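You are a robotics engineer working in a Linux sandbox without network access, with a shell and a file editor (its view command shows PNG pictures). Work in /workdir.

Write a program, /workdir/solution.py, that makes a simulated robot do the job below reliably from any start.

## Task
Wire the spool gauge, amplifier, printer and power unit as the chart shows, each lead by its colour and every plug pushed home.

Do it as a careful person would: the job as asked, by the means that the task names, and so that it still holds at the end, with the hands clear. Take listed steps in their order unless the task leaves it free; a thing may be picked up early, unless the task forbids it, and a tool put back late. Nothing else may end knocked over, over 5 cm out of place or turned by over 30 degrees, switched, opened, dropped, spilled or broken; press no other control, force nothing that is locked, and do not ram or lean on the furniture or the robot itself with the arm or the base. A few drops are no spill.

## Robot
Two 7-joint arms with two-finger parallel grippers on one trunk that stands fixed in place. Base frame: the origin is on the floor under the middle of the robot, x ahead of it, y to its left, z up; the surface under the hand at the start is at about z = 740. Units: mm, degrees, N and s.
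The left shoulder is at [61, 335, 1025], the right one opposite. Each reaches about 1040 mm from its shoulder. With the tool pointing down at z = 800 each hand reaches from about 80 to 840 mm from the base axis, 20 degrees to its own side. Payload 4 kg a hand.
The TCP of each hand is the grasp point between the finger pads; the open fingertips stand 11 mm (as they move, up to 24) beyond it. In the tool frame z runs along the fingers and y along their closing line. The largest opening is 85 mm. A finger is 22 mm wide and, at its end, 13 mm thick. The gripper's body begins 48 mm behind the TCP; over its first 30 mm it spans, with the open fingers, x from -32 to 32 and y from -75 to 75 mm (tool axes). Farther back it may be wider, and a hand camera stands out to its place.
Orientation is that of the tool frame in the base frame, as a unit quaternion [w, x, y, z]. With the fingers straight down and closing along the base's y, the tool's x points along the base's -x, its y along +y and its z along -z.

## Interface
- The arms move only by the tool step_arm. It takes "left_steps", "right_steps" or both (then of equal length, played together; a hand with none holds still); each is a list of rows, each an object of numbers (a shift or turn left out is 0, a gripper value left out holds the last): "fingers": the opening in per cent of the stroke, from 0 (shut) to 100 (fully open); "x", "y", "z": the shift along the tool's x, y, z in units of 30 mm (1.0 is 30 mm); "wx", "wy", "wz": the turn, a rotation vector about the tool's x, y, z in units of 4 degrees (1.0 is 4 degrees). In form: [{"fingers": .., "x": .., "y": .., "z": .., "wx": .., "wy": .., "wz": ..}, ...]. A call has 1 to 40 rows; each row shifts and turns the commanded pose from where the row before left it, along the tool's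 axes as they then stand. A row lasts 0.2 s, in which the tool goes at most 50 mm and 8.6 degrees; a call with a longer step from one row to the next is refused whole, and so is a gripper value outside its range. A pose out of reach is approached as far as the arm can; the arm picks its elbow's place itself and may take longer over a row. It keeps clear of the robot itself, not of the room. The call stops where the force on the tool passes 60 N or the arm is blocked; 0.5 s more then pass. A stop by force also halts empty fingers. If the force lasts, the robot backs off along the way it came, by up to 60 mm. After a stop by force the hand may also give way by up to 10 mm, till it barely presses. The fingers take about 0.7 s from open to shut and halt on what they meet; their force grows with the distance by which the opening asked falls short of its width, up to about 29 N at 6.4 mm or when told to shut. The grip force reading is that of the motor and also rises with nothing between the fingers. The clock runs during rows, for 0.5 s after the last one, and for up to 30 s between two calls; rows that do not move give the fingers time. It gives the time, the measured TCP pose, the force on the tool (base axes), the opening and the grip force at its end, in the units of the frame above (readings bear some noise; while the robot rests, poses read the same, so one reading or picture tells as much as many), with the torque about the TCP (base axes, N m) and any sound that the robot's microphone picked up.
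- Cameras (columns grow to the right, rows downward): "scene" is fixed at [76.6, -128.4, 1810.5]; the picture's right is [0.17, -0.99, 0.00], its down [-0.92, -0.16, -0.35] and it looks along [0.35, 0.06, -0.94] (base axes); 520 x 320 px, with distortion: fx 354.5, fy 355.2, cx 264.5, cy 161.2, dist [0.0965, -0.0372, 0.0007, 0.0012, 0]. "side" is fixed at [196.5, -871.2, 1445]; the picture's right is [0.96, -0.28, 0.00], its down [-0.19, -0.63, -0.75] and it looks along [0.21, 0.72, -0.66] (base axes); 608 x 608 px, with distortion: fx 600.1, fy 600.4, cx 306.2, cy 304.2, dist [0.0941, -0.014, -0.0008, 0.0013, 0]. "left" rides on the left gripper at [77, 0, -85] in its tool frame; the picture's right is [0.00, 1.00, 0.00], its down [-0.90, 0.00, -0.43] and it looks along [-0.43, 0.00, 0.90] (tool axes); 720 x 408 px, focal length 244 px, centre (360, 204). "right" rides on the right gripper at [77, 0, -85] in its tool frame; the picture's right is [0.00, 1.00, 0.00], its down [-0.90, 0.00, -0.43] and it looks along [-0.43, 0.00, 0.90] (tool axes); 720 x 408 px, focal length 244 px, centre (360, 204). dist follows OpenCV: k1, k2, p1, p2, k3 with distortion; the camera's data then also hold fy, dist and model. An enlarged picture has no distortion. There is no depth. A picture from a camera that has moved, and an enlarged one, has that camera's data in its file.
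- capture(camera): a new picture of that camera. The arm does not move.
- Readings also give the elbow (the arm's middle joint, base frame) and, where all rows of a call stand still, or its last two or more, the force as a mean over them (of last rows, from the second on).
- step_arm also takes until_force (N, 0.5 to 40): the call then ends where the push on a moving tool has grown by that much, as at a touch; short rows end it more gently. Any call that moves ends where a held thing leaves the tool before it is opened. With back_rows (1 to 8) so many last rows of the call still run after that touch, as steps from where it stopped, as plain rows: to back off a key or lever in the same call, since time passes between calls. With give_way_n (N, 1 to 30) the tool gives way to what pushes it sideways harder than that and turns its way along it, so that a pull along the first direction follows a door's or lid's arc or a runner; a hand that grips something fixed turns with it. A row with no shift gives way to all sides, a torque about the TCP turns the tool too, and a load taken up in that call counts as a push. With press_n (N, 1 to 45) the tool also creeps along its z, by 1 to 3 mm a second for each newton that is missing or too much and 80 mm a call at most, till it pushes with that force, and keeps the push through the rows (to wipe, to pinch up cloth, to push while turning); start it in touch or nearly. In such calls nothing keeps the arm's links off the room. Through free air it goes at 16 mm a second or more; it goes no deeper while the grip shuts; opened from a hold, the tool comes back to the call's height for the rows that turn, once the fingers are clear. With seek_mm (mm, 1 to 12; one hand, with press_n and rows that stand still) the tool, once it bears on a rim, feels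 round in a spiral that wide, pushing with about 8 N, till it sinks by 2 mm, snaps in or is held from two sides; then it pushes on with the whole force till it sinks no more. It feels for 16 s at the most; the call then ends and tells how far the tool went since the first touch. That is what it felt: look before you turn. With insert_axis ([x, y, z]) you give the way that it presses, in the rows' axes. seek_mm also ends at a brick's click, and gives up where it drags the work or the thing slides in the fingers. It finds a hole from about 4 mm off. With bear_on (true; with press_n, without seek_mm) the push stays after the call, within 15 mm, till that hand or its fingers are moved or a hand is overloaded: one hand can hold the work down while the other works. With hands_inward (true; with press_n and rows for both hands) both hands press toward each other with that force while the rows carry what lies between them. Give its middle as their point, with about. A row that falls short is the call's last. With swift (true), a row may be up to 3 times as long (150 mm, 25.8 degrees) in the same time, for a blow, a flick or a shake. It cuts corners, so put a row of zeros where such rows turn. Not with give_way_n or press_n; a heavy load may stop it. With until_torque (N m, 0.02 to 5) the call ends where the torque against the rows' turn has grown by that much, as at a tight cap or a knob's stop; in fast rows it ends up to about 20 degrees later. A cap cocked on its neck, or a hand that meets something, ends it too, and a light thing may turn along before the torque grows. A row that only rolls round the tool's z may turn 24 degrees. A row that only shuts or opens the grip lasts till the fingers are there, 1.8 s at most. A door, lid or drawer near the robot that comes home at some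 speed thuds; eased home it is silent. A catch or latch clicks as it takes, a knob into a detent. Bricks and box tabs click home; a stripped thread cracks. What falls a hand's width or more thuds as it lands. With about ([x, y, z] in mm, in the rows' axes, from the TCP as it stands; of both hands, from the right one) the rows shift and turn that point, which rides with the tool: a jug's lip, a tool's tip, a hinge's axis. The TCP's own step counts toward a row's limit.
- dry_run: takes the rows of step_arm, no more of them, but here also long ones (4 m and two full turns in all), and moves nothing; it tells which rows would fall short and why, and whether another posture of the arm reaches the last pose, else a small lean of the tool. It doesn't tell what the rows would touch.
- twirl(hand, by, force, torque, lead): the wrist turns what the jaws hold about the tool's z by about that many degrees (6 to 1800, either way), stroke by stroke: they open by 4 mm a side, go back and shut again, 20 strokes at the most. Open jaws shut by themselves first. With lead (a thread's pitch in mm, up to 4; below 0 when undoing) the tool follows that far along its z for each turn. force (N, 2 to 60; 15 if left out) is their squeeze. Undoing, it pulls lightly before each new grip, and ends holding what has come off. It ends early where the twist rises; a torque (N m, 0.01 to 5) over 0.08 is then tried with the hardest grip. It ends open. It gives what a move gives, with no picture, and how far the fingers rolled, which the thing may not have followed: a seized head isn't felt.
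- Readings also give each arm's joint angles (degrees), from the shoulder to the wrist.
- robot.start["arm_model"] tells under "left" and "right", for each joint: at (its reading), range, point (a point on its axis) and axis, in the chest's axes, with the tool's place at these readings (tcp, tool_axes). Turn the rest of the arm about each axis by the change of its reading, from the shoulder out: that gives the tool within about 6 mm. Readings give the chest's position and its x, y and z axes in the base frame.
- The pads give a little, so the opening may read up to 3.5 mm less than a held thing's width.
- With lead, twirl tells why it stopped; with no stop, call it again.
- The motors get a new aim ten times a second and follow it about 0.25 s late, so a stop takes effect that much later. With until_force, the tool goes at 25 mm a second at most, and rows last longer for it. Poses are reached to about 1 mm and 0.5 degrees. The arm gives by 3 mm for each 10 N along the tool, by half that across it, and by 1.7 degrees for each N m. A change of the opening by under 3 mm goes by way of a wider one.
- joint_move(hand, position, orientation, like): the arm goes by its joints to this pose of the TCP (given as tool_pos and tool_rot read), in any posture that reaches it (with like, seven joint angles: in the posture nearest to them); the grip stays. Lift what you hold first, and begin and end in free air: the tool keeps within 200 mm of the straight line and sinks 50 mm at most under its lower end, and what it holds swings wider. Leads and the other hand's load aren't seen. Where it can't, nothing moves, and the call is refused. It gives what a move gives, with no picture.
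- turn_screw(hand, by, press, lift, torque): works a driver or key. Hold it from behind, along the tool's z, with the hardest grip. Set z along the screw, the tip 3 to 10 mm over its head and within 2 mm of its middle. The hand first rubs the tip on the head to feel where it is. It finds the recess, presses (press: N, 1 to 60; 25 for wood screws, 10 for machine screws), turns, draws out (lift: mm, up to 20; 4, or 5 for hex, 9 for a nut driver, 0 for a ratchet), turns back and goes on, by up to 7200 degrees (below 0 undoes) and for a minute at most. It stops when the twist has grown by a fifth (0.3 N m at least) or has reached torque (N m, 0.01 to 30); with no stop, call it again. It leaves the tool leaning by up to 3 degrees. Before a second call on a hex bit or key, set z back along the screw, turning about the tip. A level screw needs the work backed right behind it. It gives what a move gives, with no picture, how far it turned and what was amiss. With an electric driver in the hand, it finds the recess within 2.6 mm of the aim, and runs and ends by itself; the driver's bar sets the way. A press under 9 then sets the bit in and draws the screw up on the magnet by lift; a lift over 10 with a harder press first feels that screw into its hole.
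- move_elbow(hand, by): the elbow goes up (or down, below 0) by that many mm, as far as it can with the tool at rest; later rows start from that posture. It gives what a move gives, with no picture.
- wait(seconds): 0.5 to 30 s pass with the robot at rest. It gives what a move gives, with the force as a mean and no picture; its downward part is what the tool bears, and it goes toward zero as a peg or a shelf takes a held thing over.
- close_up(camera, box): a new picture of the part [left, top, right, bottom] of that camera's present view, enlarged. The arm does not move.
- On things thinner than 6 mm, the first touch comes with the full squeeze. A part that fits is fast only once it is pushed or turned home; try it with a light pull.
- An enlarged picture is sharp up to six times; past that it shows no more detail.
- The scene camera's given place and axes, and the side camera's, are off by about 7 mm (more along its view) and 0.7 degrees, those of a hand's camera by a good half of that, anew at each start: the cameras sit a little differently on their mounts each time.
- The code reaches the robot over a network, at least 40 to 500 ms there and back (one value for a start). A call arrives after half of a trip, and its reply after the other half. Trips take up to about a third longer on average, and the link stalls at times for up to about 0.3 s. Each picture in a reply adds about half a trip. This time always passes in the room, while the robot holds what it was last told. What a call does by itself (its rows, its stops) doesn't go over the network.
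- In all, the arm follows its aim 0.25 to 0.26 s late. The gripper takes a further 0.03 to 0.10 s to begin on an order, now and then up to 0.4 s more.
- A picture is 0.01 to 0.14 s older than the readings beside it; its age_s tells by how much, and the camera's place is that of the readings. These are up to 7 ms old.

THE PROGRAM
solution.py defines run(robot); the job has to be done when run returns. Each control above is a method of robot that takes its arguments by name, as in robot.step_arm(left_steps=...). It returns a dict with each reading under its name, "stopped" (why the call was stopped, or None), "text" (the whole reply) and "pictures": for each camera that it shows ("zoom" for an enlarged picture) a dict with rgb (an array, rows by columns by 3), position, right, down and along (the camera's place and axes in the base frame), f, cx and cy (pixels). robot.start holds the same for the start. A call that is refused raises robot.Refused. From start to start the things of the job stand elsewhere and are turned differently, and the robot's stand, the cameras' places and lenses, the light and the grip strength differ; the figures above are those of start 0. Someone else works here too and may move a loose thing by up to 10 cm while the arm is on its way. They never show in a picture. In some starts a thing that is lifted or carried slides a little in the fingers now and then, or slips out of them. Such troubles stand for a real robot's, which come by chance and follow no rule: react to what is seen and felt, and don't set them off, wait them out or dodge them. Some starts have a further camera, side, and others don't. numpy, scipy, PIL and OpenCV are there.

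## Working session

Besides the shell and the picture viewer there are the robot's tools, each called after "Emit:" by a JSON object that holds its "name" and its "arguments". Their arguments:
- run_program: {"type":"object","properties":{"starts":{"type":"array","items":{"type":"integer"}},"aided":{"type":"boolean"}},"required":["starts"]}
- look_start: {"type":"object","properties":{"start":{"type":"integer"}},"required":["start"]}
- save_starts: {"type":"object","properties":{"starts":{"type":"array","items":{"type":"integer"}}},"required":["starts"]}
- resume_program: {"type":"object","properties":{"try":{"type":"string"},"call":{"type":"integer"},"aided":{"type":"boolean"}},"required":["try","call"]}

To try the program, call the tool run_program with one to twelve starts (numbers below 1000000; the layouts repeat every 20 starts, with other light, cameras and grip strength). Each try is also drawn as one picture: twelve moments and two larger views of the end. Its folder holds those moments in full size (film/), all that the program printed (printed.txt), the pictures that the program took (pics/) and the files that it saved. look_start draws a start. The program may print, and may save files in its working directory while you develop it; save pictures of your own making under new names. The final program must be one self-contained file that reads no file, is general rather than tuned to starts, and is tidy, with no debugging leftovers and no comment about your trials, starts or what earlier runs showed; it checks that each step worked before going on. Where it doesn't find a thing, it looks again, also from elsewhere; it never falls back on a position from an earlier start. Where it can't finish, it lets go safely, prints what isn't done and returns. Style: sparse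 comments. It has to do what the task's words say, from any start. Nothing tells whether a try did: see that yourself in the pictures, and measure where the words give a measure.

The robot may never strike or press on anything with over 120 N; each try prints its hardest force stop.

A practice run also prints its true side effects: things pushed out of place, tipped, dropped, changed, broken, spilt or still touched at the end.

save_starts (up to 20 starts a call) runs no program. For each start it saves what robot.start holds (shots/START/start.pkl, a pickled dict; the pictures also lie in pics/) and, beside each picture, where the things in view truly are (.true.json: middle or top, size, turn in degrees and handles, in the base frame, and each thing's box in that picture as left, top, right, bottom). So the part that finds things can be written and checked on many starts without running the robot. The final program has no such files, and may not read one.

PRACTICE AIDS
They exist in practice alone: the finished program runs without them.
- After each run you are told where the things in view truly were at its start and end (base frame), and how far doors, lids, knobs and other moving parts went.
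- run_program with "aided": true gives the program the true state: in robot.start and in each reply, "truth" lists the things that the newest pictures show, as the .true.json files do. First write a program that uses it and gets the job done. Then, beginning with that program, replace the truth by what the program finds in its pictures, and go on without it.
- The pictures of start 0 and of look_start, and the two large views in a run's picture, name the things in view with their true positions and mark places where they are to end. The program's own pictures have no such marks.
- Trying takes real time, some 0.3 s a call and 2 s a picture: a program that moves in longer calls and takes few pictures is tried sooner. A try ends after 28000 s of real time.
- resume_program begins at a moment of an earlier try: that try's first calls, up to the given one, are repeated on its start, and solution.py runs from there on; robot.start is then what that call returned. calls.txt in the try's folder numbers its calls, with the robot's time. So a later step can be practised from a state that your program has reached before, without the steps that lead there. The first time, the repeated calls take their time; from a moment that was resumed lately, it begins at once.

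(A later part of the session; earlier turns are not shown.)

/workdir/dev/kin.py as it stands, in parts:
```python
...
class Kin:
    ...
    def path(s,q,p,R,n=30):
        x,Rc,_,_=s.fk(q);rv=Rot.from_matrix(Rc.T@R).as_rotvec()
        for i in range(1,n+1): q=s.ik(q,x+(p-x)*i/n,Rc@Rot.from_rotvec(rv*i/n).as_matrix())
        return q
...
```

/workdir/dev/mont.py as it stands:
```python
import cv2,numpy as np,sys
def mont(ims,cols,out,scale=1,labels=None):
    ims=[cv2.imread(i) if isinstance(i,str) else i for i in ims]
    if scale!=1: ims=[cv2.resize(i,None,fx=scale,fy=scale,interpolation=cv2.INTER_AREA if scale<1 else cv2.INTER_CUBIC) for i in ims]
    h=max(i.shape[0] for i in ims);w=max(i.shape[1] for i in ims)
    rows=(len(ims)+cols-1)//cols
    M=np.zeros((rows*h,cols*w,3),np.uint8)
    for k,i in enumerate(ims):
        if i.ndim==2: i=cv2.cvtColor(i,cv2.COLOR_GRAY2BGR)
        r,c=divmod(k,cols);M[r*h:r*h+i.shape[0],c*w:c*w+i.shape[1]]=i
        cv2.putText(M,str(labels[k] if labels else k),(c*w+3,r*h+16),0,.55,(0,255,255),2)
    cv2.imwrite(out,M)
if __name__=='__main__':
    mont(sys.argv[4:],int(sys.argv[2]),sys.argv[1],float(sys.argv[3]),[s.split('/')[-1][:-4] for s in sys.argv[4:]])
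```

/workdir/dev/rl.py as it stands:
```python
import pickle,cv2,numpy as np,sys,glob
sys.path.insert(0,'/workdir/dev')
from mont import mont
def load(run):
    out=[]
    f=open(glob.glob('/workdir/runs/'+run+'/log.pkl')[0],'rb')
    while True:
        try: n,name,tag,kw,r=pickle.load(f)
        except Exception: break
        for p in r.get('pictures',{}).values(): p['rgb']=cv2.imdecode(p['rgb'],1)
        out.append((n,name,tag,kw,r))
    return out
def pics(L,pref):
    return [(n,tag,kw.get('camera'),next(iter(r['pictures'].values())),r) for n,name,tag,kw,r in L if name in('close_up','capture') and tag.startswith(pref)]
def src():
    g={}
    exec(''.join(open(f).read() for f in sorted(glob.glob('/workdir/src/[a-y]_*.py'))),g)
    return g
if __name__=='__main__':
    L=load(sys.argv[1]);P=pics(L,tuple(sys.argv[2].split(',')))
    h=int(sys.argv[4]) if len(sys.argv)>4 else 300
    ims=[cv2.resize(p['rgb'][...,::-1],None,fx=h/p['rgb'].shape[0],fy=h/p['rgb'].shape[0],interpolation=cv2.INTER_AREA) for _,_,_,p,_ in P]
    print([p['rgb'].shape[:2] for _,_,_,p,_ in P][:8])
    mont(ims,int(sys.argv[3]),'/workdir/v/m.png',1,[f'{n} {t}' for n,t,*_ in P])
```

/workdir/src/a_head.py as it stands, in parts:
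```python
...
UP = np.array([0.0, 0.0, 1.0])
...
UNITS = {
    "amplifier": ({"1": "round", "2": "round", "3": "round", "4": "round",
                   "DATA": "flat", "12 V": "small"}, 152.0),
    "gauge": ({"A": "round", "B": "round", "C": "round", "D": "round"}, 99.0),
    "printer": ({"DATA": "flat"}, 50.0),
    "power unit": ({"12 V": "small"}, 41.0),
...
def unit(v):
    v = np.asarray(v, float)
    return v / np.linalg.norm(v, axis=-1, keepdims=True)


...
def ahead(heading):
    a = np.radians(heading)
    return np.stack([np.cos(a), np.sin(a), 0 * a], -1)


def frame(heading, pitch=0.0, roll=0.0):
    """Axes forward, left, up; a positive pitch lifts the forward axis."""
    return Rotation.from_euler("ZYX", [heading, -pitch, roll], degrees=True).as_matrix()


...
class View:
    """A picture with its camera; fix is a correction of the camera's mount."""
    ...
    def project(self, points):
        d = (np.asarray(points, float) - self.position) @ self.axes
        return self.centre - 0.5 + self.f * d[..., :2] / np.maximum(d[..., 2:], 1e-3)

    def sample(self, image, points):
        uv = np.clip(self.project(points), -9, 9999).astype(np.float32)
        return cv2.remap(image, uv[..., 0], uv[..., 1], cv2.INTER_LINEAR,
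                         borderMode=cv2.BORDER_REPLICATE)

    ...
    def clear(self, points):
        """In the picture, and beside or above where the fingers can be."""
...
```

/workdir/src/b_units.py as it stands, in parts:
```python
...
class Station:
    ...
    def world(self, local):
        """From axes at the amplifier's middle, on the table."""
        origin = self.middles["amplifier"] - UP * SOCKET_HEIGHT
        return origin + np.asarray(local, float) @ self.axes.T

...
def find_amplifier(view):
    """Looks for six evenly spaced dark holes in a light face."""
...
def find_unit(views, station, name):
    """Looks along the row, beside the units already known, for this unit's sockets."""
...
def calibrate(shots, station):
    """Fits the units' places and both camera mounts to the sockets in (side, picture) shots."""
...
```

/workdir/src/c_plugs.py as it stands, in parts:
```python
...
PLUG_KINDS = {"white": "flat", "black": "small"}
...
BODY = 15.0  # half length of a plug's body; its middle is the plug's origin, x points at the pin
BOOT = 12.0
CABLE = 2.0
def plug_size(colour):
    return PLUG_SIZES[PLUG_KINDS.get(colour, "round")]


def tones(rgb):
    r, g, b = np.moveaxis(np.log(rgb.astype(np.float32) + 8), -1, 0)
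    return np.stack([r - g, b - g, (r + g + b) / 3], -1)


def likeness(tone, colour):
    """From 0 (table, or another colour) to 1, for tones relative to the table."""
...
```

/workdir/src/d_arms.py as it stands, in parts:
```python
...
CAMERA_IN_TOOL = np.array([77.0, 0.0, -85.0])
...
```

View /workdir/v/m.png

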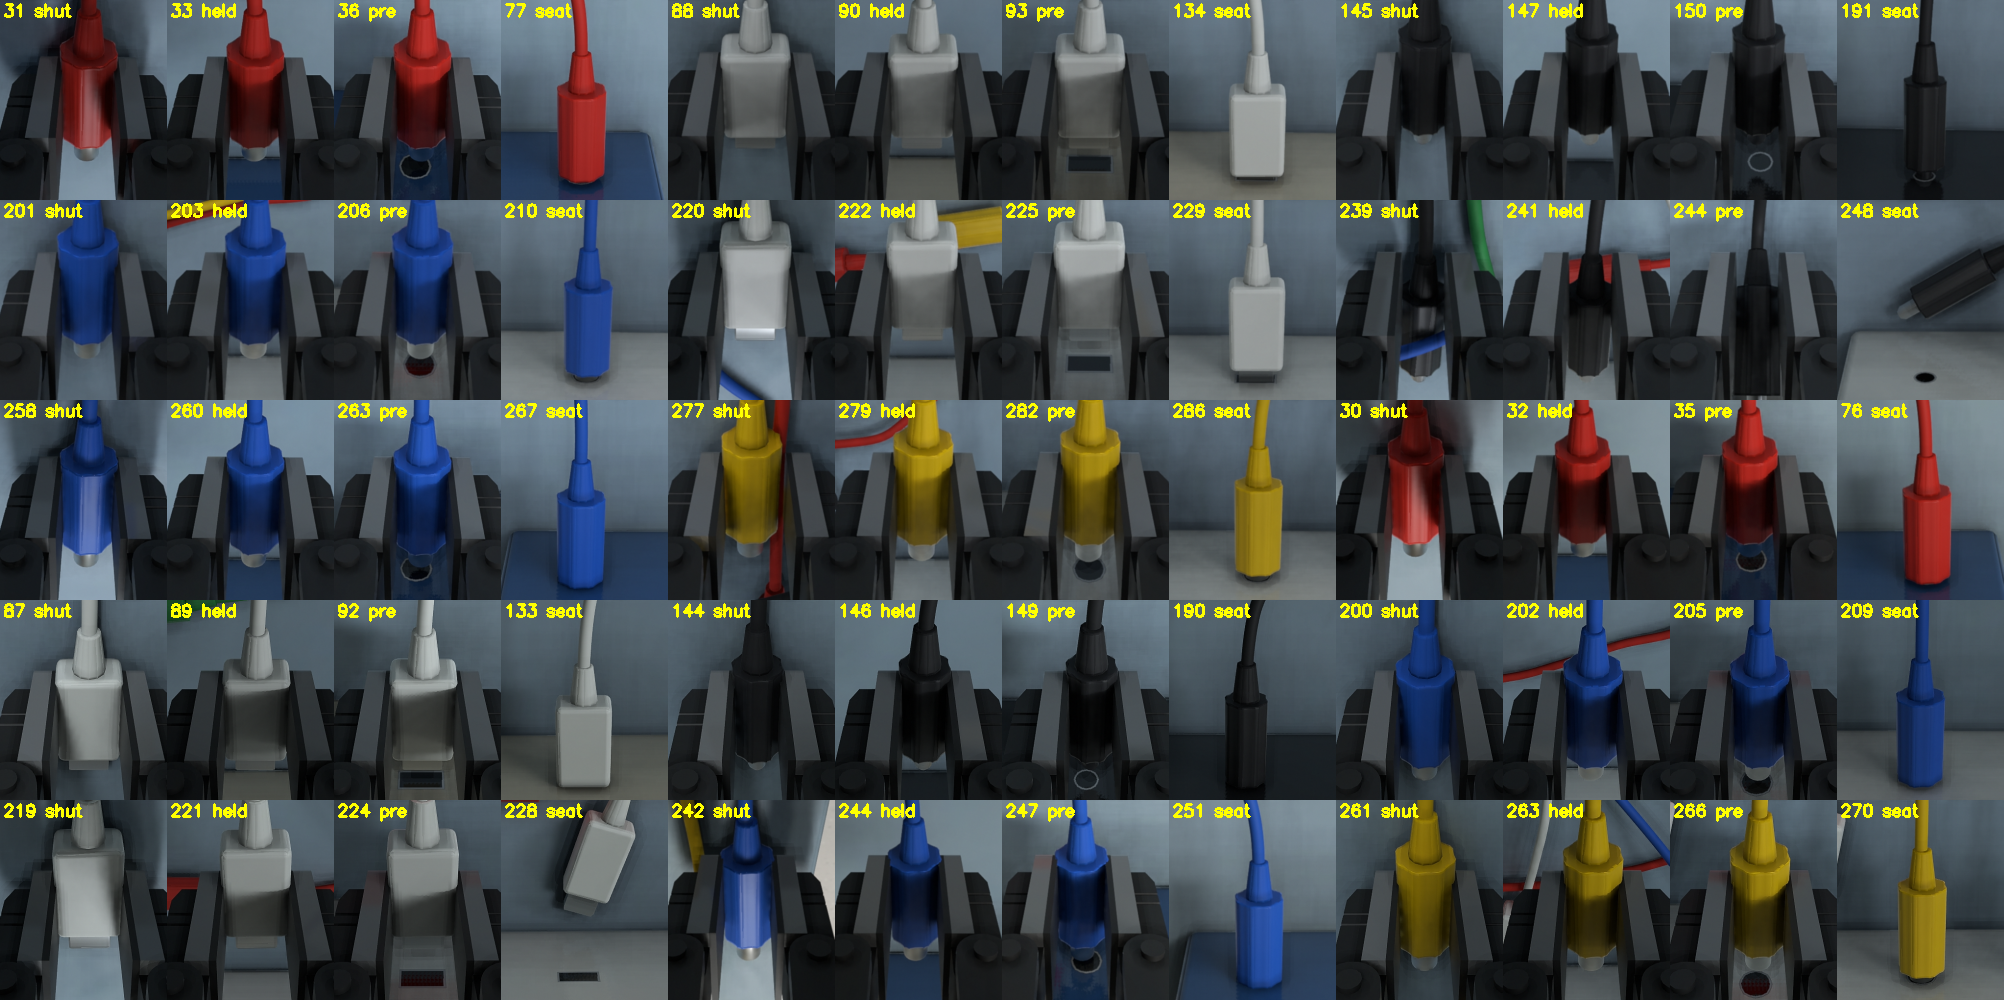

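```bash
cd /workdir && python3 - <<'EOF'
import sys;sys.path.insert(0,'/workdir/dev')
from rl import *
L=load('006_start13')
P=pics(L,('held','seated'))
print(P[0][4].keys()); print(P[0][4].get('truth'))
print({k:v for k,v in P[0][3].items() if k!='rgb'})
ims=[cv2.resize(p['rgb'][:,230:490,::-1],None,fx=1.5,fy=1.5,interpolation=cv2.INTER_CUBIC) for n,t,_,p,_ in P[:6]]
ims=[np.clip(255*(i/255.)**.6,0,255).astype(np.uint8) for i in ims]
mont(ims,6,'v/m.png')
EOF
```

```text
dict_keys(['stopped', 'text', '3.71 times; it has an f, cx and cy of its own', 'truth', 'pictures'])
[{'name': 'red lead', 'centre': [511.0, 51.0, 759.0], 'corners': [[460.0, 230.0, 803.0], [580.0, -180.0, 747.0], [580.0, -180.0, 747.0], [501.0, 247.0, 815.0]], 'top_z': 815.0}, {'name': 'red plug', 'centre': [526.0, 247.0, 815.0], 'size': [16.0, 16.0, 53.0], 'yaw': -90.0, 'tilt': 90, 'foot_top_z': [805.0, 826.0]}, {'name': 'red plug', 'centre': [580.0, -204.0, 747.0], 'size': [16.0, 16.0, 53.0], 'yaw': 179.0, 'tilt': 90, 'foot_top_z': [737.0, 758.0]}, {'name': 'yellow lead', 'centre': [350.0, -52.0, 743.0], 'corners': [[329.0, 197.0, 747.0], [376.0, -301.0, 747.0], [376.0, -301.0, 747.0], [329.0, 197.0, 747.0]], 'top_z': 747.0}, {'name': 'yellow plug', 'centre': [326.0, 221.0, 747.0], 'size': [16.0, 16.0, 53.0], 'yaw': 5.0, 'tilt': 90, 'foot_top_z': [737.0, 758.0]}, {'name': 'yellow plug', 'centre': [379.0, -325.0, 747.0], 'size': [16.0, 16.0, 53.0], 'yaw': -175.0, 'tilt': 90, 'foot_top_z': [737.0, 758.0]}, {'name': 'green lead', 'centre': [497.0, -104.0, 744.0], 'corners': [[459.0, 141.0, 747.0], [529.0, -351.0, 747.0], [529.0, -351.0, 747.0], [459.0, 141.0, 747.0]], 'top_z': 748.0}, {'name': 'green plug', 'centre': [455.0, 165.0, 747.0], 'size': [16.0, 16.0, 53.0], 'yaw': 9.0, 'tilt': 90, 'foot_top_z':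 [737.0, 758.0]}, {'name': 'green plug', 'centre': [532.0, -375.0, 747.0], 'size': [16.0, 16.0, 53.0], 'yaw': -173.0, 'tilt': 90, 'foot_top_z': [737.0, 758.0]}, {'name': 'blue lead', 'centre': [335.0, -217.0, 743.0], 'corners': [[325.0, 32.0, 747.0], [340.0, -467.0, 747.0], [340.0, -467.0, 747.0], [325.0, 32.0, 747.0]], 'top_z': 747.0}, {'name': 'blue plug', 'centre': [324.0, 57.0, 747.0], 'size': [16.0, 16.0, 53.0], 'yaw': 2.0, 'tilt': 90, 'foot_top_z': [737.0, 758.0]}, {'name': 'blue plug', 'centre': [341.0, -492.0, 747.0], 'size': [16.0, 16.0, 53.0], 'yaw': -178.0, 'tilt': 90, 'foot_top_z': [737.0, 758.0]}, {'name': 'white lead', 'centre': [438.0, -198.0, 743.0], 'corners': [[428.0, 12.0, 746.0], [447.0, -408.0, 746.0], [447.0, -408.0, 746.0], [428.0, 12.0, 746.0]], 'top_z': 746.0}, {'name': 'white plug', 'centre': [427.0, 35.0, 746.0], 'size': [18.0, 12.0, 51.0], 'yaw': 3.0, 'tilt': 90, 'foot_top_z': [740.0, 752.0]}, {'name': 'white plug', 'centre': [448.0, -431.0, 746.0], 'size': [18.0, 12.0, 51.0], 'yaw': -177.0, 'tilt': 90, 'foot_top_z': [740.0, 752.0]}, {'name': 'black lead', 'centre': [494.0, -233.0, 744.0], 'corners': [[453.0, -31.0, 746.0], [510.0, -441.0, 746.0], [510.0, -441.0, 746.0], [453.0, -31.0, 746.0]], 'top_z': 746.0}]
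{'position': array([440.3, 245.8, 909.6]), 'right': array([-6.0e-04,  1.0e+00,  1.7e-03]), 'down': array([ 8.513e-01, -3.000e-04,  5.248e-01]), 'along': array([ 0.5248,  0.0018, -0.8512]), 'f': 904.5, 'cx': 360.0, 'cy': 33.4, 'age_s': 0.048}
```

View /workdir/v/m.png

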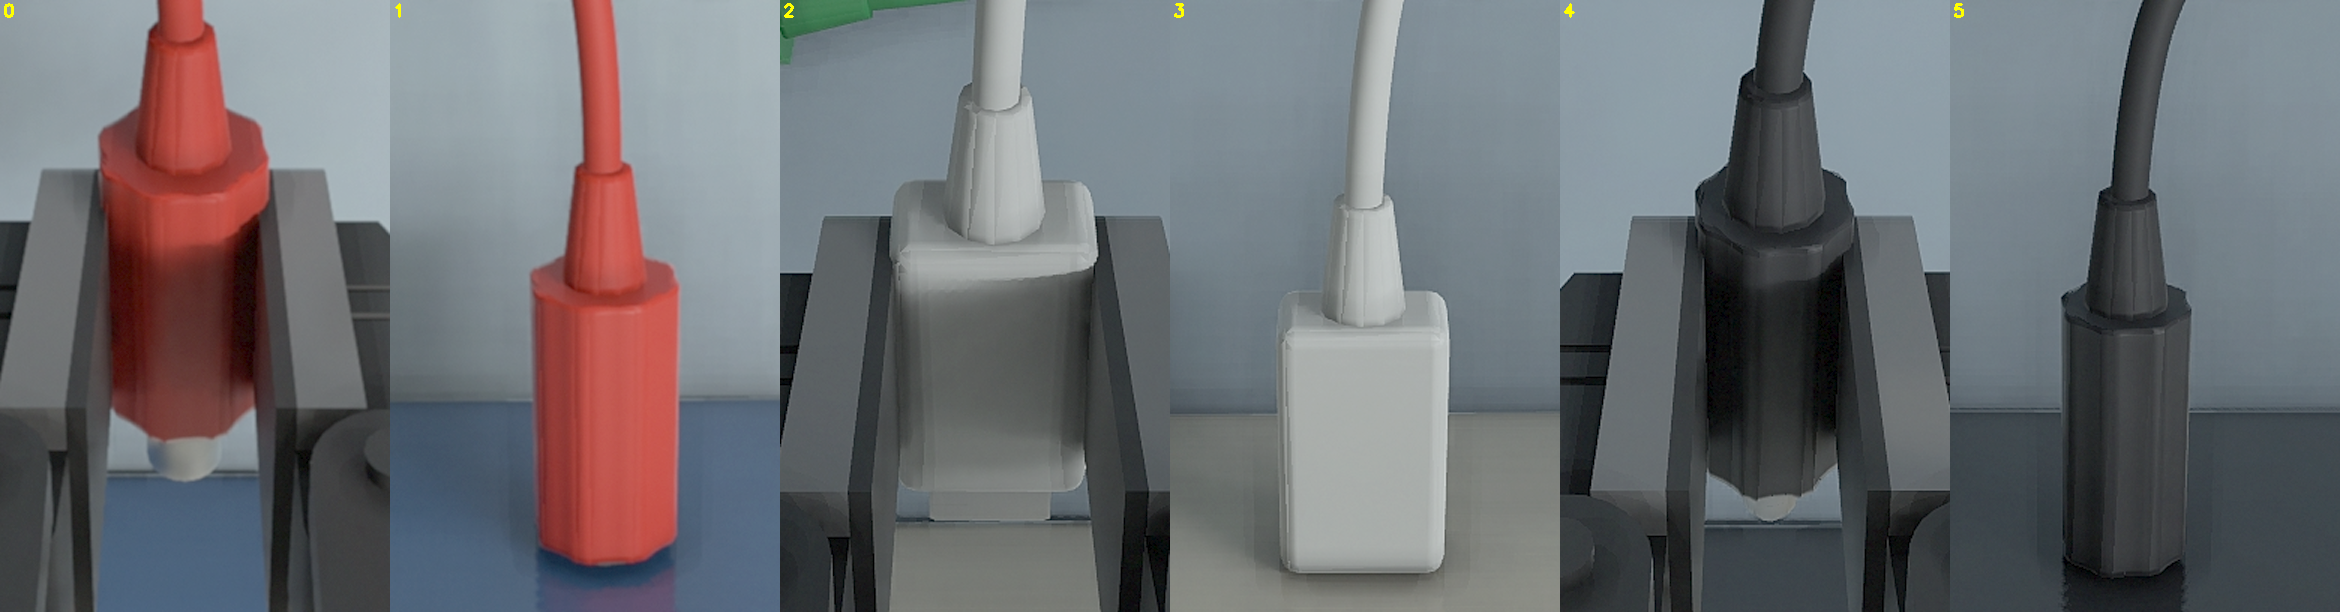

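```bash
cd /workdir && cat > dev/fit1.py <<'EOF'
from rl import *
G=src();globals().update(G)
import time,re
SHAPES={"round":(7.9,7.9,11.0,4.0,4.0,4.6),"small":(5.9,5.9,9.0,2.75,2.75,4.0),"flat":(9.0,6.0,9.0,6.0,2.25,4.4)}
def plug_parts(colour,shape=None):
    kind=PLUG_KINDS.get(colour,"round")
    half,height,pin,pw,ph,boot=shape or SHAPES[kind]
    a=np.linspace(0,2*np.pi,24,endpoint=False)
    circle=np.c_[np.cos(a),np.sin(a)]
    section=np.sign(circle)*np.abs(circle)**(0.2 if kind=="flat" else 1)
    def part(ring,*cuts): return np.concatenate([np.c_[np.full(24,x),ring*size] for x,size in cuts])
    size=np.array([half,height])
    return [part(section,(-BODY,size-.8),(.8-BODY,size),(BODY-.8,size),(BODY,size-.8)),
            part(circle,(-BODY-BOOT,3.0),(-BODY,boot)),
            part(section,(BODY,[pw,ph]),(BODY+pin,[pw,ph])),
            part(circle,(-BODY-BOOT-4,CABLE),(-BODY-BOOT,CABLE))]
def outline(view,colour,middle,axes,shape=None):
    parts=plug_parts(colour,shape)
    pixels=[view.project(middle+p@axes.T).astype(np.float32) for p in parts]
    rings=[cv2.convexHull(uv,returnPoints=False)[:,0] for uv in pixels]
    out=[]
    for i in range(3):
        ring=np.append(rings[i],rings[i][0])
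        along=np.append(0,np.cumsum(np.linalg.norm(np.diff(pixels[i][ring],axis=0),axis=1)))
        mm=view.f/np.linalg.norm(middle-view.position)
        s=np.arange(0,along[-1],mm)
        points=np.array([np.interp(s,along,c) for c in parts[i][ring].T]).T
        uv=view.project(middle+points@axes.T)
        normals=unit(np.roll(uv,-1,0)-np.roll(uv,1,0))@[[0,-1],[1,0]]
        free=[all(cv2.pointPolygonTest(pixels[k][rings[k]],tuple(p),True)<-0.3*mm for k in range(4) if k!=i) for p in uv]
        out.append(np.c_[points,normals,np.full(len(s),i)][free])
    return np.concatenate(out)
def fit_plug(view,colour,table,middle,heading,pitch,spread,shape=None,dbg=False):
    mm=view.f/np.linalg.norm(middle-view.position)
    tone=tones(view.rgb)-table
    like=likeness(tone,colour)
    feat=np.dstack([tone*np.float32([2.5,2.5,1]),like]).astype(np.float32)
    base=frame(heading);spread=np.array(spread,float)
    rng=np.random.default_rng(0)
    def place(v):
        return middle+v[...,:3]@base.T,Rotation.from_euler("ZY",np.stack([heading+v[...,3],-pitch-v[...,4]],-1),degrees=True).as_matrix()
    def score(vs,rim,image,d,each=False):
        m,axes=place(vs)
        uv=view.project(m[:,None]+rim[:,:3]@axes.transpose(0,2,1))
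        o,i=[cv2.remap(image,(uv+s*d*rim[:,3:5]).astype(np.float32),None,cv2.INTER_LINEAR,borderMode=cv2.BORDER_REPLICATE) for s in(1,-1)]
        step=i-o
        e=np.linalg.norm(step[...,:3],axis=-1)
        ev=e/(e+0.15)+0.5*step[...,3]*(rim[:,5]!=2)
        if each: return ev
        across=np.abs(rim[:,3:5]@unit(view.project(middle+base[:,0])-view.project(middle)))
        w=1+across
        return ev@w/w.sum()-0.004*((vs/spread)**2).sum(1)
    best=np.zeros((1,5))
    soft=cv2.GaussianBlur(feat,(0,0),0.5*mm);sharp=cv2.GaussianBlur(feat,(0,0),max(.7,0.12*mm))
    rim=outline(view,colour,*place(best[0]),shape)
    vs=rng.normal(size=(4000,5))*spread;s=score(vs,rim,soft,0.7*mm)
    order=np.argsort(-s);starts=[]
    for k in order[:200]:
        if all(np.linalg.norm((vs[k]-v)/[1,1,1,3,3])>2.5 for v in starts): starts.append(vs[k])
        if len(starts)==5:break
    res=[]
    for v in starts:
        cov=np.diag(np.minimum(spread,[1.5,1,1.5,3,4])**2)
        for it in range(9):
            if it in(0,4): rim=outline(view,colour,*place(v),shape)
            vs=rng.multivariate_normal(v,cov,200);s=score(vs,rim,*((soft,.7*mm) if it<3 else (sharp,max(1,.2*mm))))
            top=vs[np.argsort(-s)[:25]];cov=(top-v).T@(top-v)/25*.8+.2*cov;v=top.mean(0)
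        res.append((score(v[None],rim,sharp,max(1,.2*mm))[0],v,rim))
    res.sort(key=lambda r:-r[0]);sc,v,rim=res[0]
    m,axes=place(v)
    if dbg: return sc,v,m,axes,rim,[round(r[0],2) for r in res]
    return sc,m,heading+v[3],pitch+v[4]
def draw(view,m,axes,rim):
    im=np.clip(255*(view.rgb[...,::-1]/255.)**.7,0,255).astype(np.uint8).copy()
    uv=view.project(m+rim[:,:3]@axes.T)
    for p in uv: cv2.circle(im,tuple(np.round(p*16).astype(int)),16,(255,0,255),-1,cv2.LINE_AA,4)
    c=view.project(m).astype(int);im=cv2.copyMakeBorder(im,300,300,300,300,0)
    return im[c[1]+300-215:c[1]+300+145,c[0]+300-95:c[0]+300+95]
def setup(run):
    L=load(run)
    shots=[(cam,p) for n,t,cam,p,r in pics(L,'cal')]
    st=find_amplifier(View(pics(L,'first')[0][3]))
    for n in list(UNITS)[1:]: st.middles[n]=find_unit([View(p) for _,p in shots[:2]],st,n)
    return L,shots,st
if __name__=='__main__':
  ims=[];lab=[];TAG=sys.argv[2]
  for run in sys.argv[1].split(','):
    L,shots,st=setup(run);st,fixes,*_=calibrate(shots,st)
    table={}
    for n,t,cam,p,r in pics(L,'survey')[:2]:
        v=View(p,fixes[cam]);g=st.world([[[x,y,0] for x in range(-300,-20,10) for y in range(-500,500,10)]]);table[cam]=np.median(v.sample(tones(v.rgb),g)[v.clear(g)],0)
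    last=None
    for n,name,tag,kw,r in L:
        if 't' in r: last=r
        if name!='close_up' or not tag.startswith(tuple(TAG.split(','))): continue
        c=tag.split()[1];side=kw['camera'];v=View(r['pictures']['zoom'],fixes[side])
        w,x,y,z=last[side+'_tool_rot'];R=Rotation.from_quat([x,y,z,w]).as_matrix();tcp=np.array(last[side+'_tool_pos']);h=np.degrees(np.arctan2(-R[1,0],-R[0,0]))
        m0=tcp+ahead(h)*4.4-UP*(25.7-plug_size(c)[1])
        t0=time.time();sc,vv,m,axes,rim,alts=fit_plug(v,c,table[side],m0,h,0,[4,1.5,3,1.5,8],dbg=True)
        tr=[t for t in r['truth'] if t['name']==c+' plug' and np.linalg.norm(t['centre']-m)<20]
        print(run[4:],n,tag.ljust(12),f'{sc:.2f}',np.round(vv,1),'true',(np.round((np.array(tr[0]['centre'])+ahead(h)*(.5 if c!='white' else 1.5)-m0)@frame(h),1),tr[0]['tilt']) if tr else '',f'{time.time()-t0:.1f}s')
        ims.append(draw(v,m,axes,rim));lab.append(f'{n} {tag[:4]}')
  mont(ims,12,'/workdir/v/m.png',1,lab)
EOF
cd dev && python3 fit1.py 006_start11,006_start13 shut,held,pre
```

```text
start11 31 shut red     0.92 [-2.5  0.4 -0.4 -0.4 -1. ] true (array([-2.8,  0.3, -0.8]), 90) 0.6s
start11 33 held red     0.98 [-2.7  1.8 -1.3  0.3 -0.7] true (array([-3. ,  0.1, -0.5]), 90) 0.6s
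start11 36 pre red      0.97 [-3.1  1.5 -1.1  0.1 -0.8] true (array([-2.7,  0.3, -0.5]), 90) 0.6s
start11 88 shut white   0.69 [-0.4  0.8 -1.3  0.4 -2. ] true (array([-2.8,  0.5,  0.3]), 90) 0.7s
start11 90 held white   0.65 [-2.3 -0.6 -0.7 -0.6 -2.6] true (array([-3.6, -0.2,  0.8]), 90) 0.7s
start11 93 pre white    0.65 [-2.8 -0.4  0.8  0.   2.5] true (array([-3.3,  0.3,  0.9]), 89) 0.7s
start11 145 shut black   0.67 [-8.5  1.1  4.7 -0.1  4.6] true  0.6s
start11 147 held black   0.69 [-10.7  -0.3   5.6  -0.5   3.8] true  0.4s
start11 150 pre black    0.69 [-9.9 -0.4  4.  -0.3  7.1] true  0.4s
start11 201 shut blue    0.95 [-2.7  0.6 -3.6 -0.1 -7.3] true (array([-5.1,  0.4,  0.6]), 90) 0.4s
start11 203 held blue    0.94 [-2.9 -0.1 -5.7  0.  -6.2] true (array([-5.5,  0.1,  0.1]), 91) 0.5s
start11 206 pre blue     0.92 [-1.1 -0.2 -6.1 -0.4  6.4] true (array([-5.5, -0.4,  0.2]), 90) 0.7s
start11 220 shut white   0.67 [-8.4  1.4  0.7  0.2 -3.8] true (array([-7.3,  0.2,  0.4]), 90) 0.7s
start11 222 held white   0.69 [-6.4 -0.3 -0.3  0.1 -2.7] true (array([-6.7,  0.3,  0.5]), 90) 0.7s
start11 225 pre white    0.62 [-6.6 -0.1  1.   0.5 11.3] true (array([-6.8,  0.4,  0.4]), 90) 0.7s
start11 239 shut black   0.62 [ 1.3  1.2 -1.9  1.2 -5.6] true  0.7s
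start11 241 held black   0.71 [  9.5  -0.2   5.9  -0.9 -10.6] true  0.6s
start11 244 pre black    0.59 [ 10.5  -1.    1.   -1.3 -14.8] true  0.6s
start11 258 shut blue    0.88 [ 0.7  0.5 -1.7 -0.4  0.8] true (array([-1.3, -0.2,  0.5]), 90) 0.6s
start11 260 held blue    0.93 [ 2.9  1.7 -6.  -0.1  4.7] true (array([-1.5, -0.4,  0.5]), 90) 0.5s
start11 263 pre blue     0.89 [ 0.8  2.2 -3.   0.4  1.5] true (array([-0.9, -0.2, -0.1]), 90) 0.7s
start11 277 shut yellow  1.07 [-3.2 -0.8 -1.5 -0.3  0.1] true (array([-4.9, -1.5, -0.9]), 90) 0.7s
start11 279 held yellow  0.97 [-3.3 -0.  -4.2  0.4 -7.1] true (array([-4.9, -0.3, -0.1]), 92) 0.7s
start11 282 pre yellow   0.98 [-2.1 -0.3 -4.8 -0.   7.3] true (array([-5.2,  0.3, -0.4]), 94) 0.7s
start13 30 shut red     0.87 [-2.7 -0.5 -2.7 -0.   1.1] true (array([-2.8, -0.2, -0.9]), 90) 0.6s
start13 32 held red     0.97 [-1.6 -0.9 -1.9  0.5  0.5] true (array([-3.2,  0.1, -0.5]), 90) 0.6s
start13 35 pre red      0.98 [-2.6 -1.1 -0.6  0.3 -0.5] true (array([-3.8, -0.1,  0.1]), 90) 0.6s
start13 87 shut white   0.78 [ 1.  -1.4 -2.9 -0.  -1.5] true (array([-0. ,  0.2, -0.3]), 90) 0.7s
start13 89 held white   0.70 [ 0.4  0.6 -1.6 -0.2 -1.5] true (array([ 0.1,  0.3, -0.5]), 90) 0.6s
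start13 92 pre white    0.76 [ 0.8  0.5 -1.6 -0.4  0.3] true (array([-0. ,  0.2,  0. ]), 90) 0.4s
start13 144 shut black   0.64 [ -7.5  -0.9   2.6   0.4 -10.4] true  0.5s
start13 146 held black   0.74 [-4.6  0.7  3.9 -0.1 -2. ] true  0.6s
start13 149 pre black    0.69 [-6.4  0.6  3.6 -0.1 -7.7] true  0.7s
start13 200 shut blue    0.90 [-0.8 -1.1 -5.6 -0.5 -5.8] true (array([-1.4,  0.1, -1.3]), 90) 0.6s
start13 202 held blue    0.86 [ 0.3  1.3 -3.3  0.6  0.3] true (array([-1. ,  0. , -0.6]), 90) 0.4s
start13 205 pre blue     0.91 [ 0.1  1.  -3.7  0.6  1.1] true (array([-1.5, -0.2, -0.5]), 90) 0.4s
start13 219 shut white   0.72 [-8.4  0.1 -0.6  1.2 -2.8] true (array([-10.2,  -0.2,  -0.1]), 90) 0.4s
start13 221 held white   0.61 [-4.3  1.4 -6.6  0.7 -1.7] true (array([-10.3,  -0.5,  -0.1]), 90) 0.4s
start13 224 pre white    0.59 [-2.3  0.8 -0.7 -1.2 20.5] true (array([-10.6,  -0.6,  -0.1]), 90) 0.6s
start13 242 shut blue    0.84 [ 3.9 -0.7 -7.8  0.5  3.2] true (array([ 1. , -0.5, -3.5]), 90) 0.8s
start13 244 held blue    0.86 [ 2.3 -0.8 -3.4  0.6 -0.3] true (array([ 1.2,  0.1, -2.6]), 90) 0.8s
start13 247 pre blue     0.87 [ 5.7 -0.9 -7.3  0.7  7. ] true (array([ 1.7,  0.7, -2.8]), 90) 0.7s
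start13 261 shut yellow  0.98 [-3.9 -1.1 -4.9  0.1  2.3] true (array([-6. ,  0.3, -1.5]), 90) 0.7s
start13 263 held yellow  0.92 [-4.5  0.9 -4.1  0.4  1.2] true (array([-6.1, -0.3, -1.6]), 90) 0.6s
start13 266 pre yellow   0.94 [-4.1  1.  -5.9  0.5 -6.8] true (array([-5.1, -0.2, -1. ]), 90) 0.7s
```

View /workdir/v/m.png

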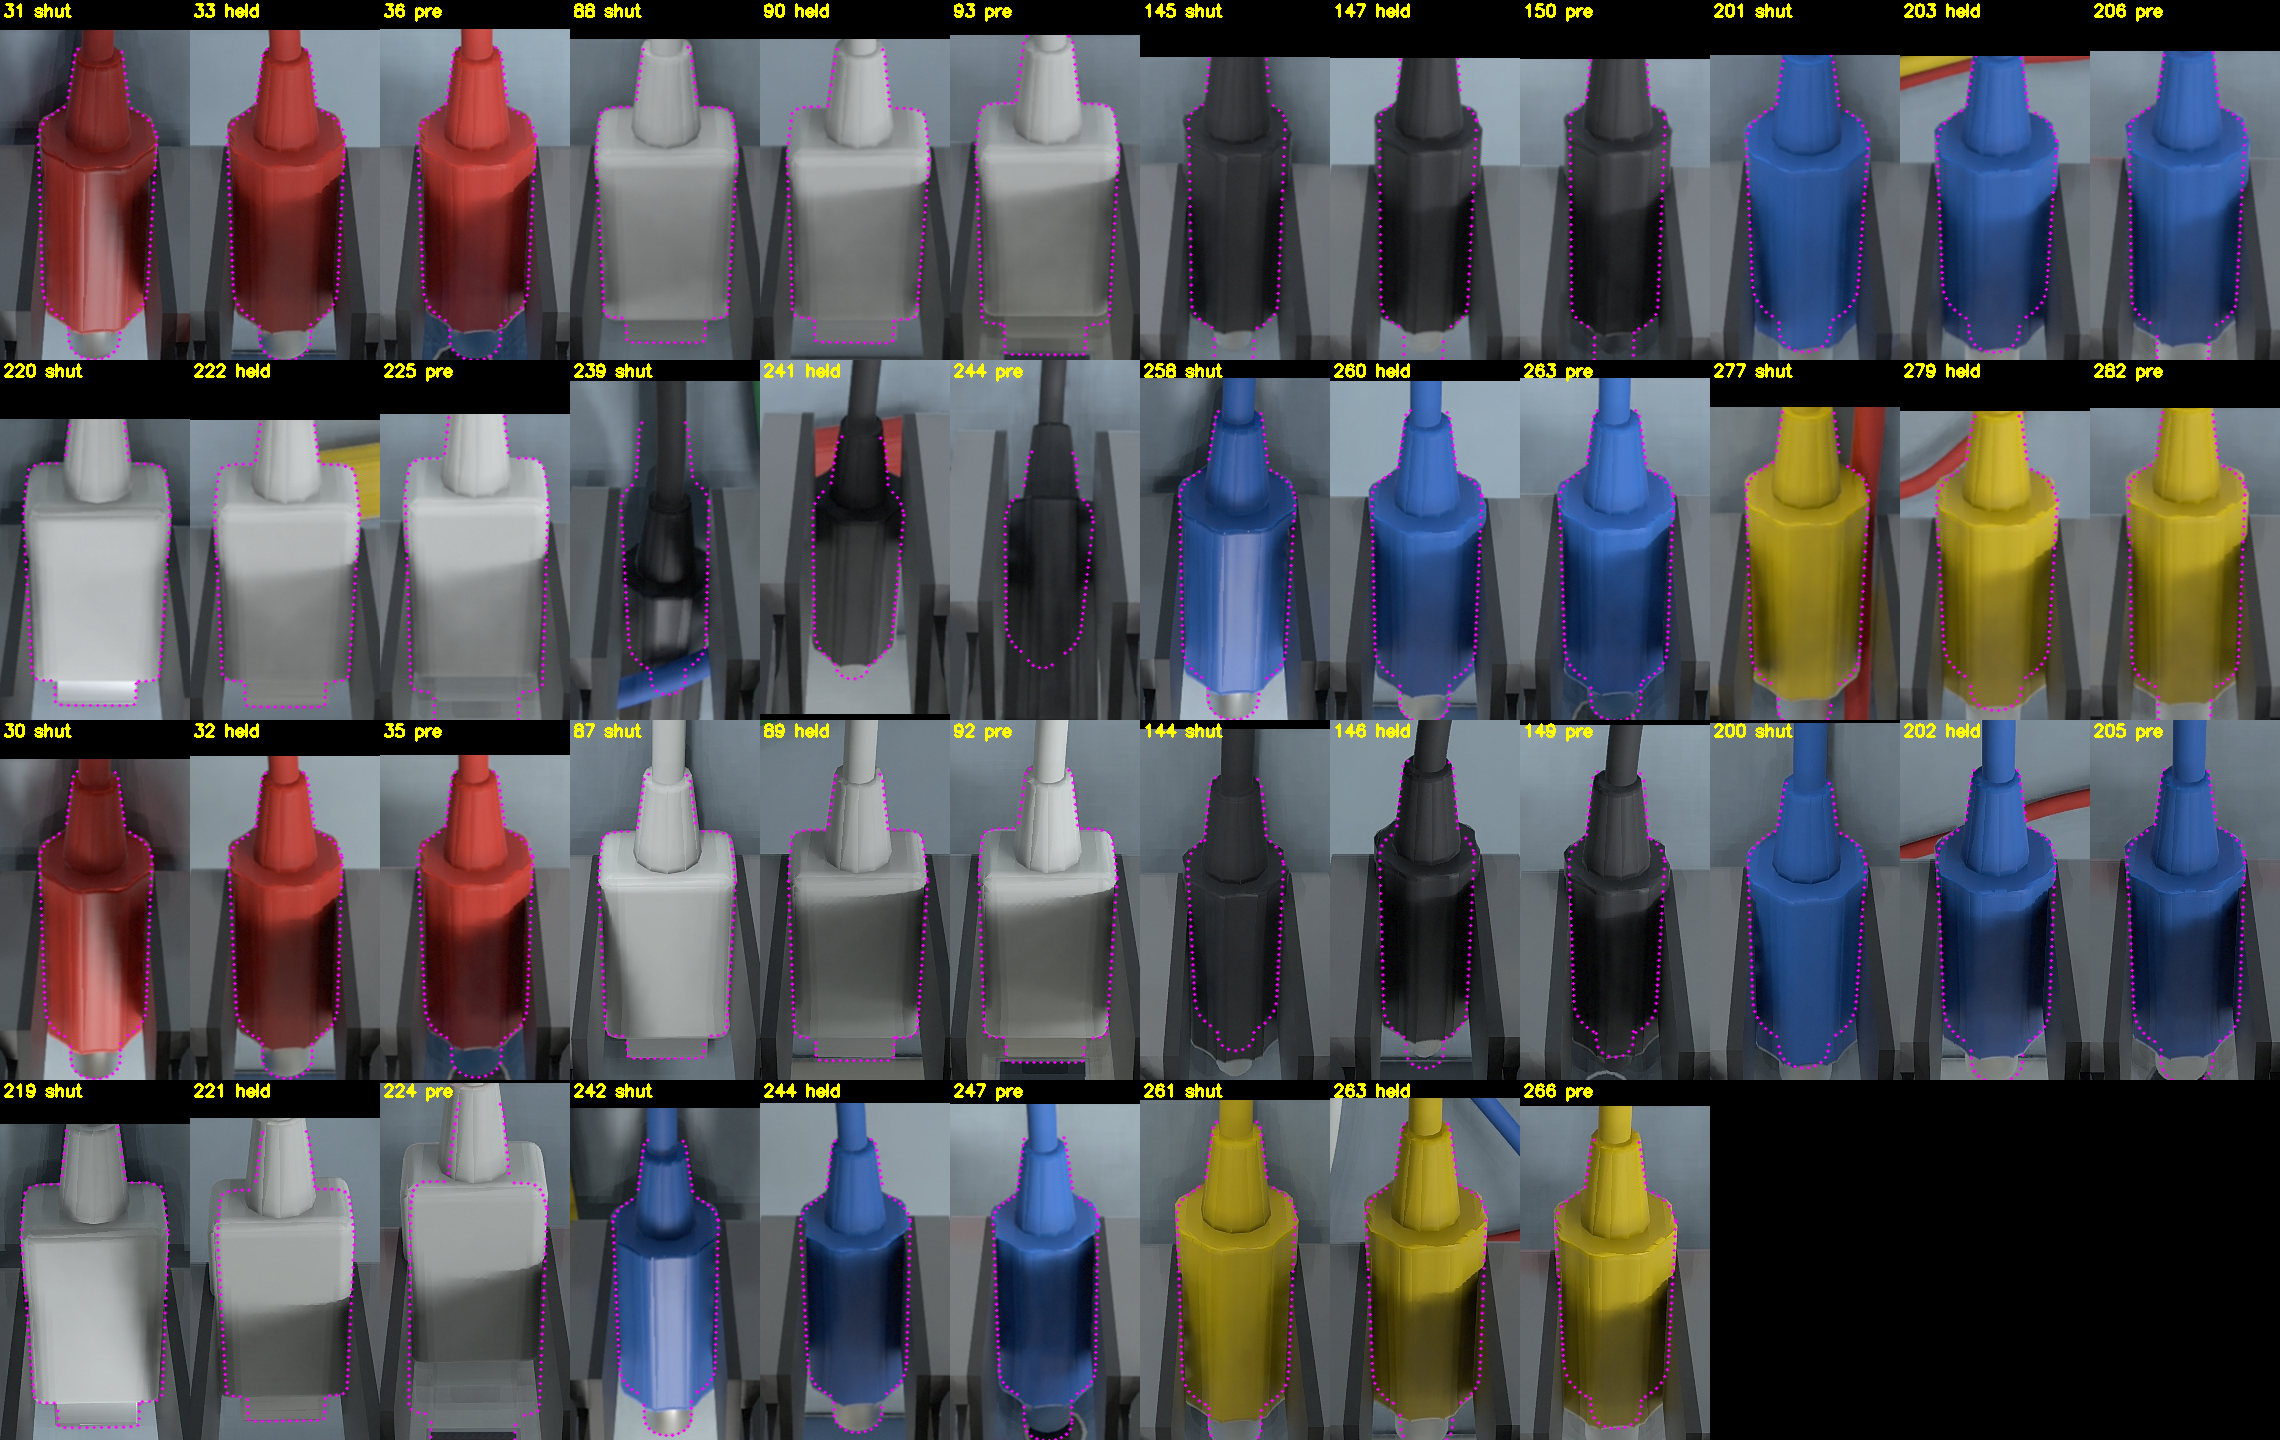

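```bash
cd /workdir/dev && cat > fit2.py <<'EOF'
from fit1 import *
import fit1
SHAPES['small']=(6.9,6.9,9.0,2.75,2.75,4.3)
def tool_from(p):
    ax=np.array([p[k] for k in('right','down','along')]).T
    M=np.array([[0,1,0],unit([-.9,0,-.43]),unit([-.43,0,.9])]).T
    R=ax@M.T
    return np.array(p['position'])-R@CAMERA_IN_TOOL,R
ims=[]
for run,ns in (('006_start13',(32,89,146,202)),('006_start11',(33,90,147,260))):
    L,shots,st=setup(run);st,fixes,*_=calibrate(shots,st)
    table={}
    for n,t,cam,p,r in pics(L,'survey')[:2]:
        v=View(p,fixes[cam]);g=st.world([[[x,y,0] for x in range(-300,-20,10) for y in range(-500,500,10)]]);table[cam]=np.median(v.sample(tones(v.rgb),g)[v.clear(g)],0)
    for n,tag,side,p,r in pics(L,'held'):
        if n not in ns: continue
        c=tag.split()[1];v=View(p,fixes[side]);tcp,R=tool_from(p);h=np.degrees(np.arctan2(-R[1,0],-R[0,0]))
        shut=[q for q in pics(L,'shut') if q[0]<n][-1];zt=tool_from(shut[3])[0][2]
        hh={'black':6.9,'white':6}.get(c,7.8)
        m0=tcp+ahead(h)*2-UP*(zt-740-hh)
        sc,vv,m,axes,rim,alts=fit_plug(v,c,table[side],m0,h,0,[4,1.5,.01,1,.01],dbg=True);print(n,c,sc,vv,alts,zt)
        im=np.clip(255*(v.rgb[...,::-1]/255.)**.6,0,255).astype(np.uint8);k=2.5
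        im=cv2.resize(im,None,fx=k,fy=k,interpolation=cv2.INTER_CUBIC)
        for q in (v.project(m+rim[:,:3]@axes.T)+.5)*k-.5: cv2.circle(im,tuple(np.round(q*16).astype(int)),24,(255,0,255),-1,cv2.LINE_AA,4)
        u=int(v.project(m)[0]*k);ims.append(im[:900,u-165:u+165])
mont(ims,8,'/workdir/v/m.png')
EOF
python3 fit2.py; grep -h -B0 snap ../runs/006_start13/trace.txt | cut -c1-60; grep -A1 snap ../runs/006_start13/trace.txt | grep -E '^  (in|out)'
```

```text
32 red 0.9308092008910623 [-1.19506750e+00 -2.68111656e-02 -5.97896073e-05  3.22830760e-01
 -6.45400025e-04] [np.float64(0.93)] 765.7135860057509
89 white 0.5879805351170878 [ 2.61321358e+00 -5.14356548e-01 -6.46634637e-04 -2.37594573e-01
 -1.25784999e-03] [np.float64(0.59)] 766.3617382769548
146 black 0.7998653992886852 [ 2.37106400e-01 -5.48021415e-01 -2.56386369e-04 -2.74735462e-01
 -5.72302032e-04] [np.float64(0.8)] 766.4025969478337
202 blue 0.7802435391933779 [ 3.75578683e-01 -5.27705699e-01 -2.85354431e-04 -3.46917551e-01
 -1.99568780e-03] [np.float64(0.78)] 766.5172814633432
33 red 0.9276595245943744 [-1.48460354e+00  8.07968303e-01 -5.20933858e-04  2.12788771e-01
 -4.07814922e-04] [np.float64(0.93)] 765.9061950905664
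90 white 0.5760216133209024 [-1.42923548e-01  7.88090590e-01 -1.01693608e-03 -5.30584213e-01
 -5.95003729e-05] [np.float64(0.58)] 765.6923347235817
147 black 0.7334262166189472 [-5.11038755e+00  1.05452811e+00 -6.18694372e-04 -3.21860730e-01
 -2.45247300e-04] [np.float64(0.73), np.float64(0.73)] 765.376830463137
260 blue 0.8891395579393686 [ 4.23784291e-01  7.06749398e-01 -4.27650072e-04 -1.29846024e-01
 -2.80589134e-05] [np.float64(0.89)] 765.4425385589179
   # 109 step_arm 156.4 r [620.1, -334.2, 799.9] F[-9.2, -1.
--
   # 130 step_arm 183.8 r [622.1, -335.4, 801.5] F[-0.3, 0.3
--
   # 168 step_arm 230.9 r [622.2, -454.7, 799.4] F[-8.8, -1.
--
   # 187 step_arm 253.2 r [622.2, -454.5, 800.4] F[0.0, 0.2,
--
   # 206 step_arm 284.6 r [621.2, -80.2, 799.7] F[-0.5, 0.0,
--
   # 248 step_arm 362.4 l [620.0, 103.2, 802.0] F[-1.1, 0.1,
  in [ 0.9 -0.5  1.1] [-9.2, -1.7, 5.3]
  in [ 3.2 -1.6  0.6] [-8.8, -1.6, 1.4]
```

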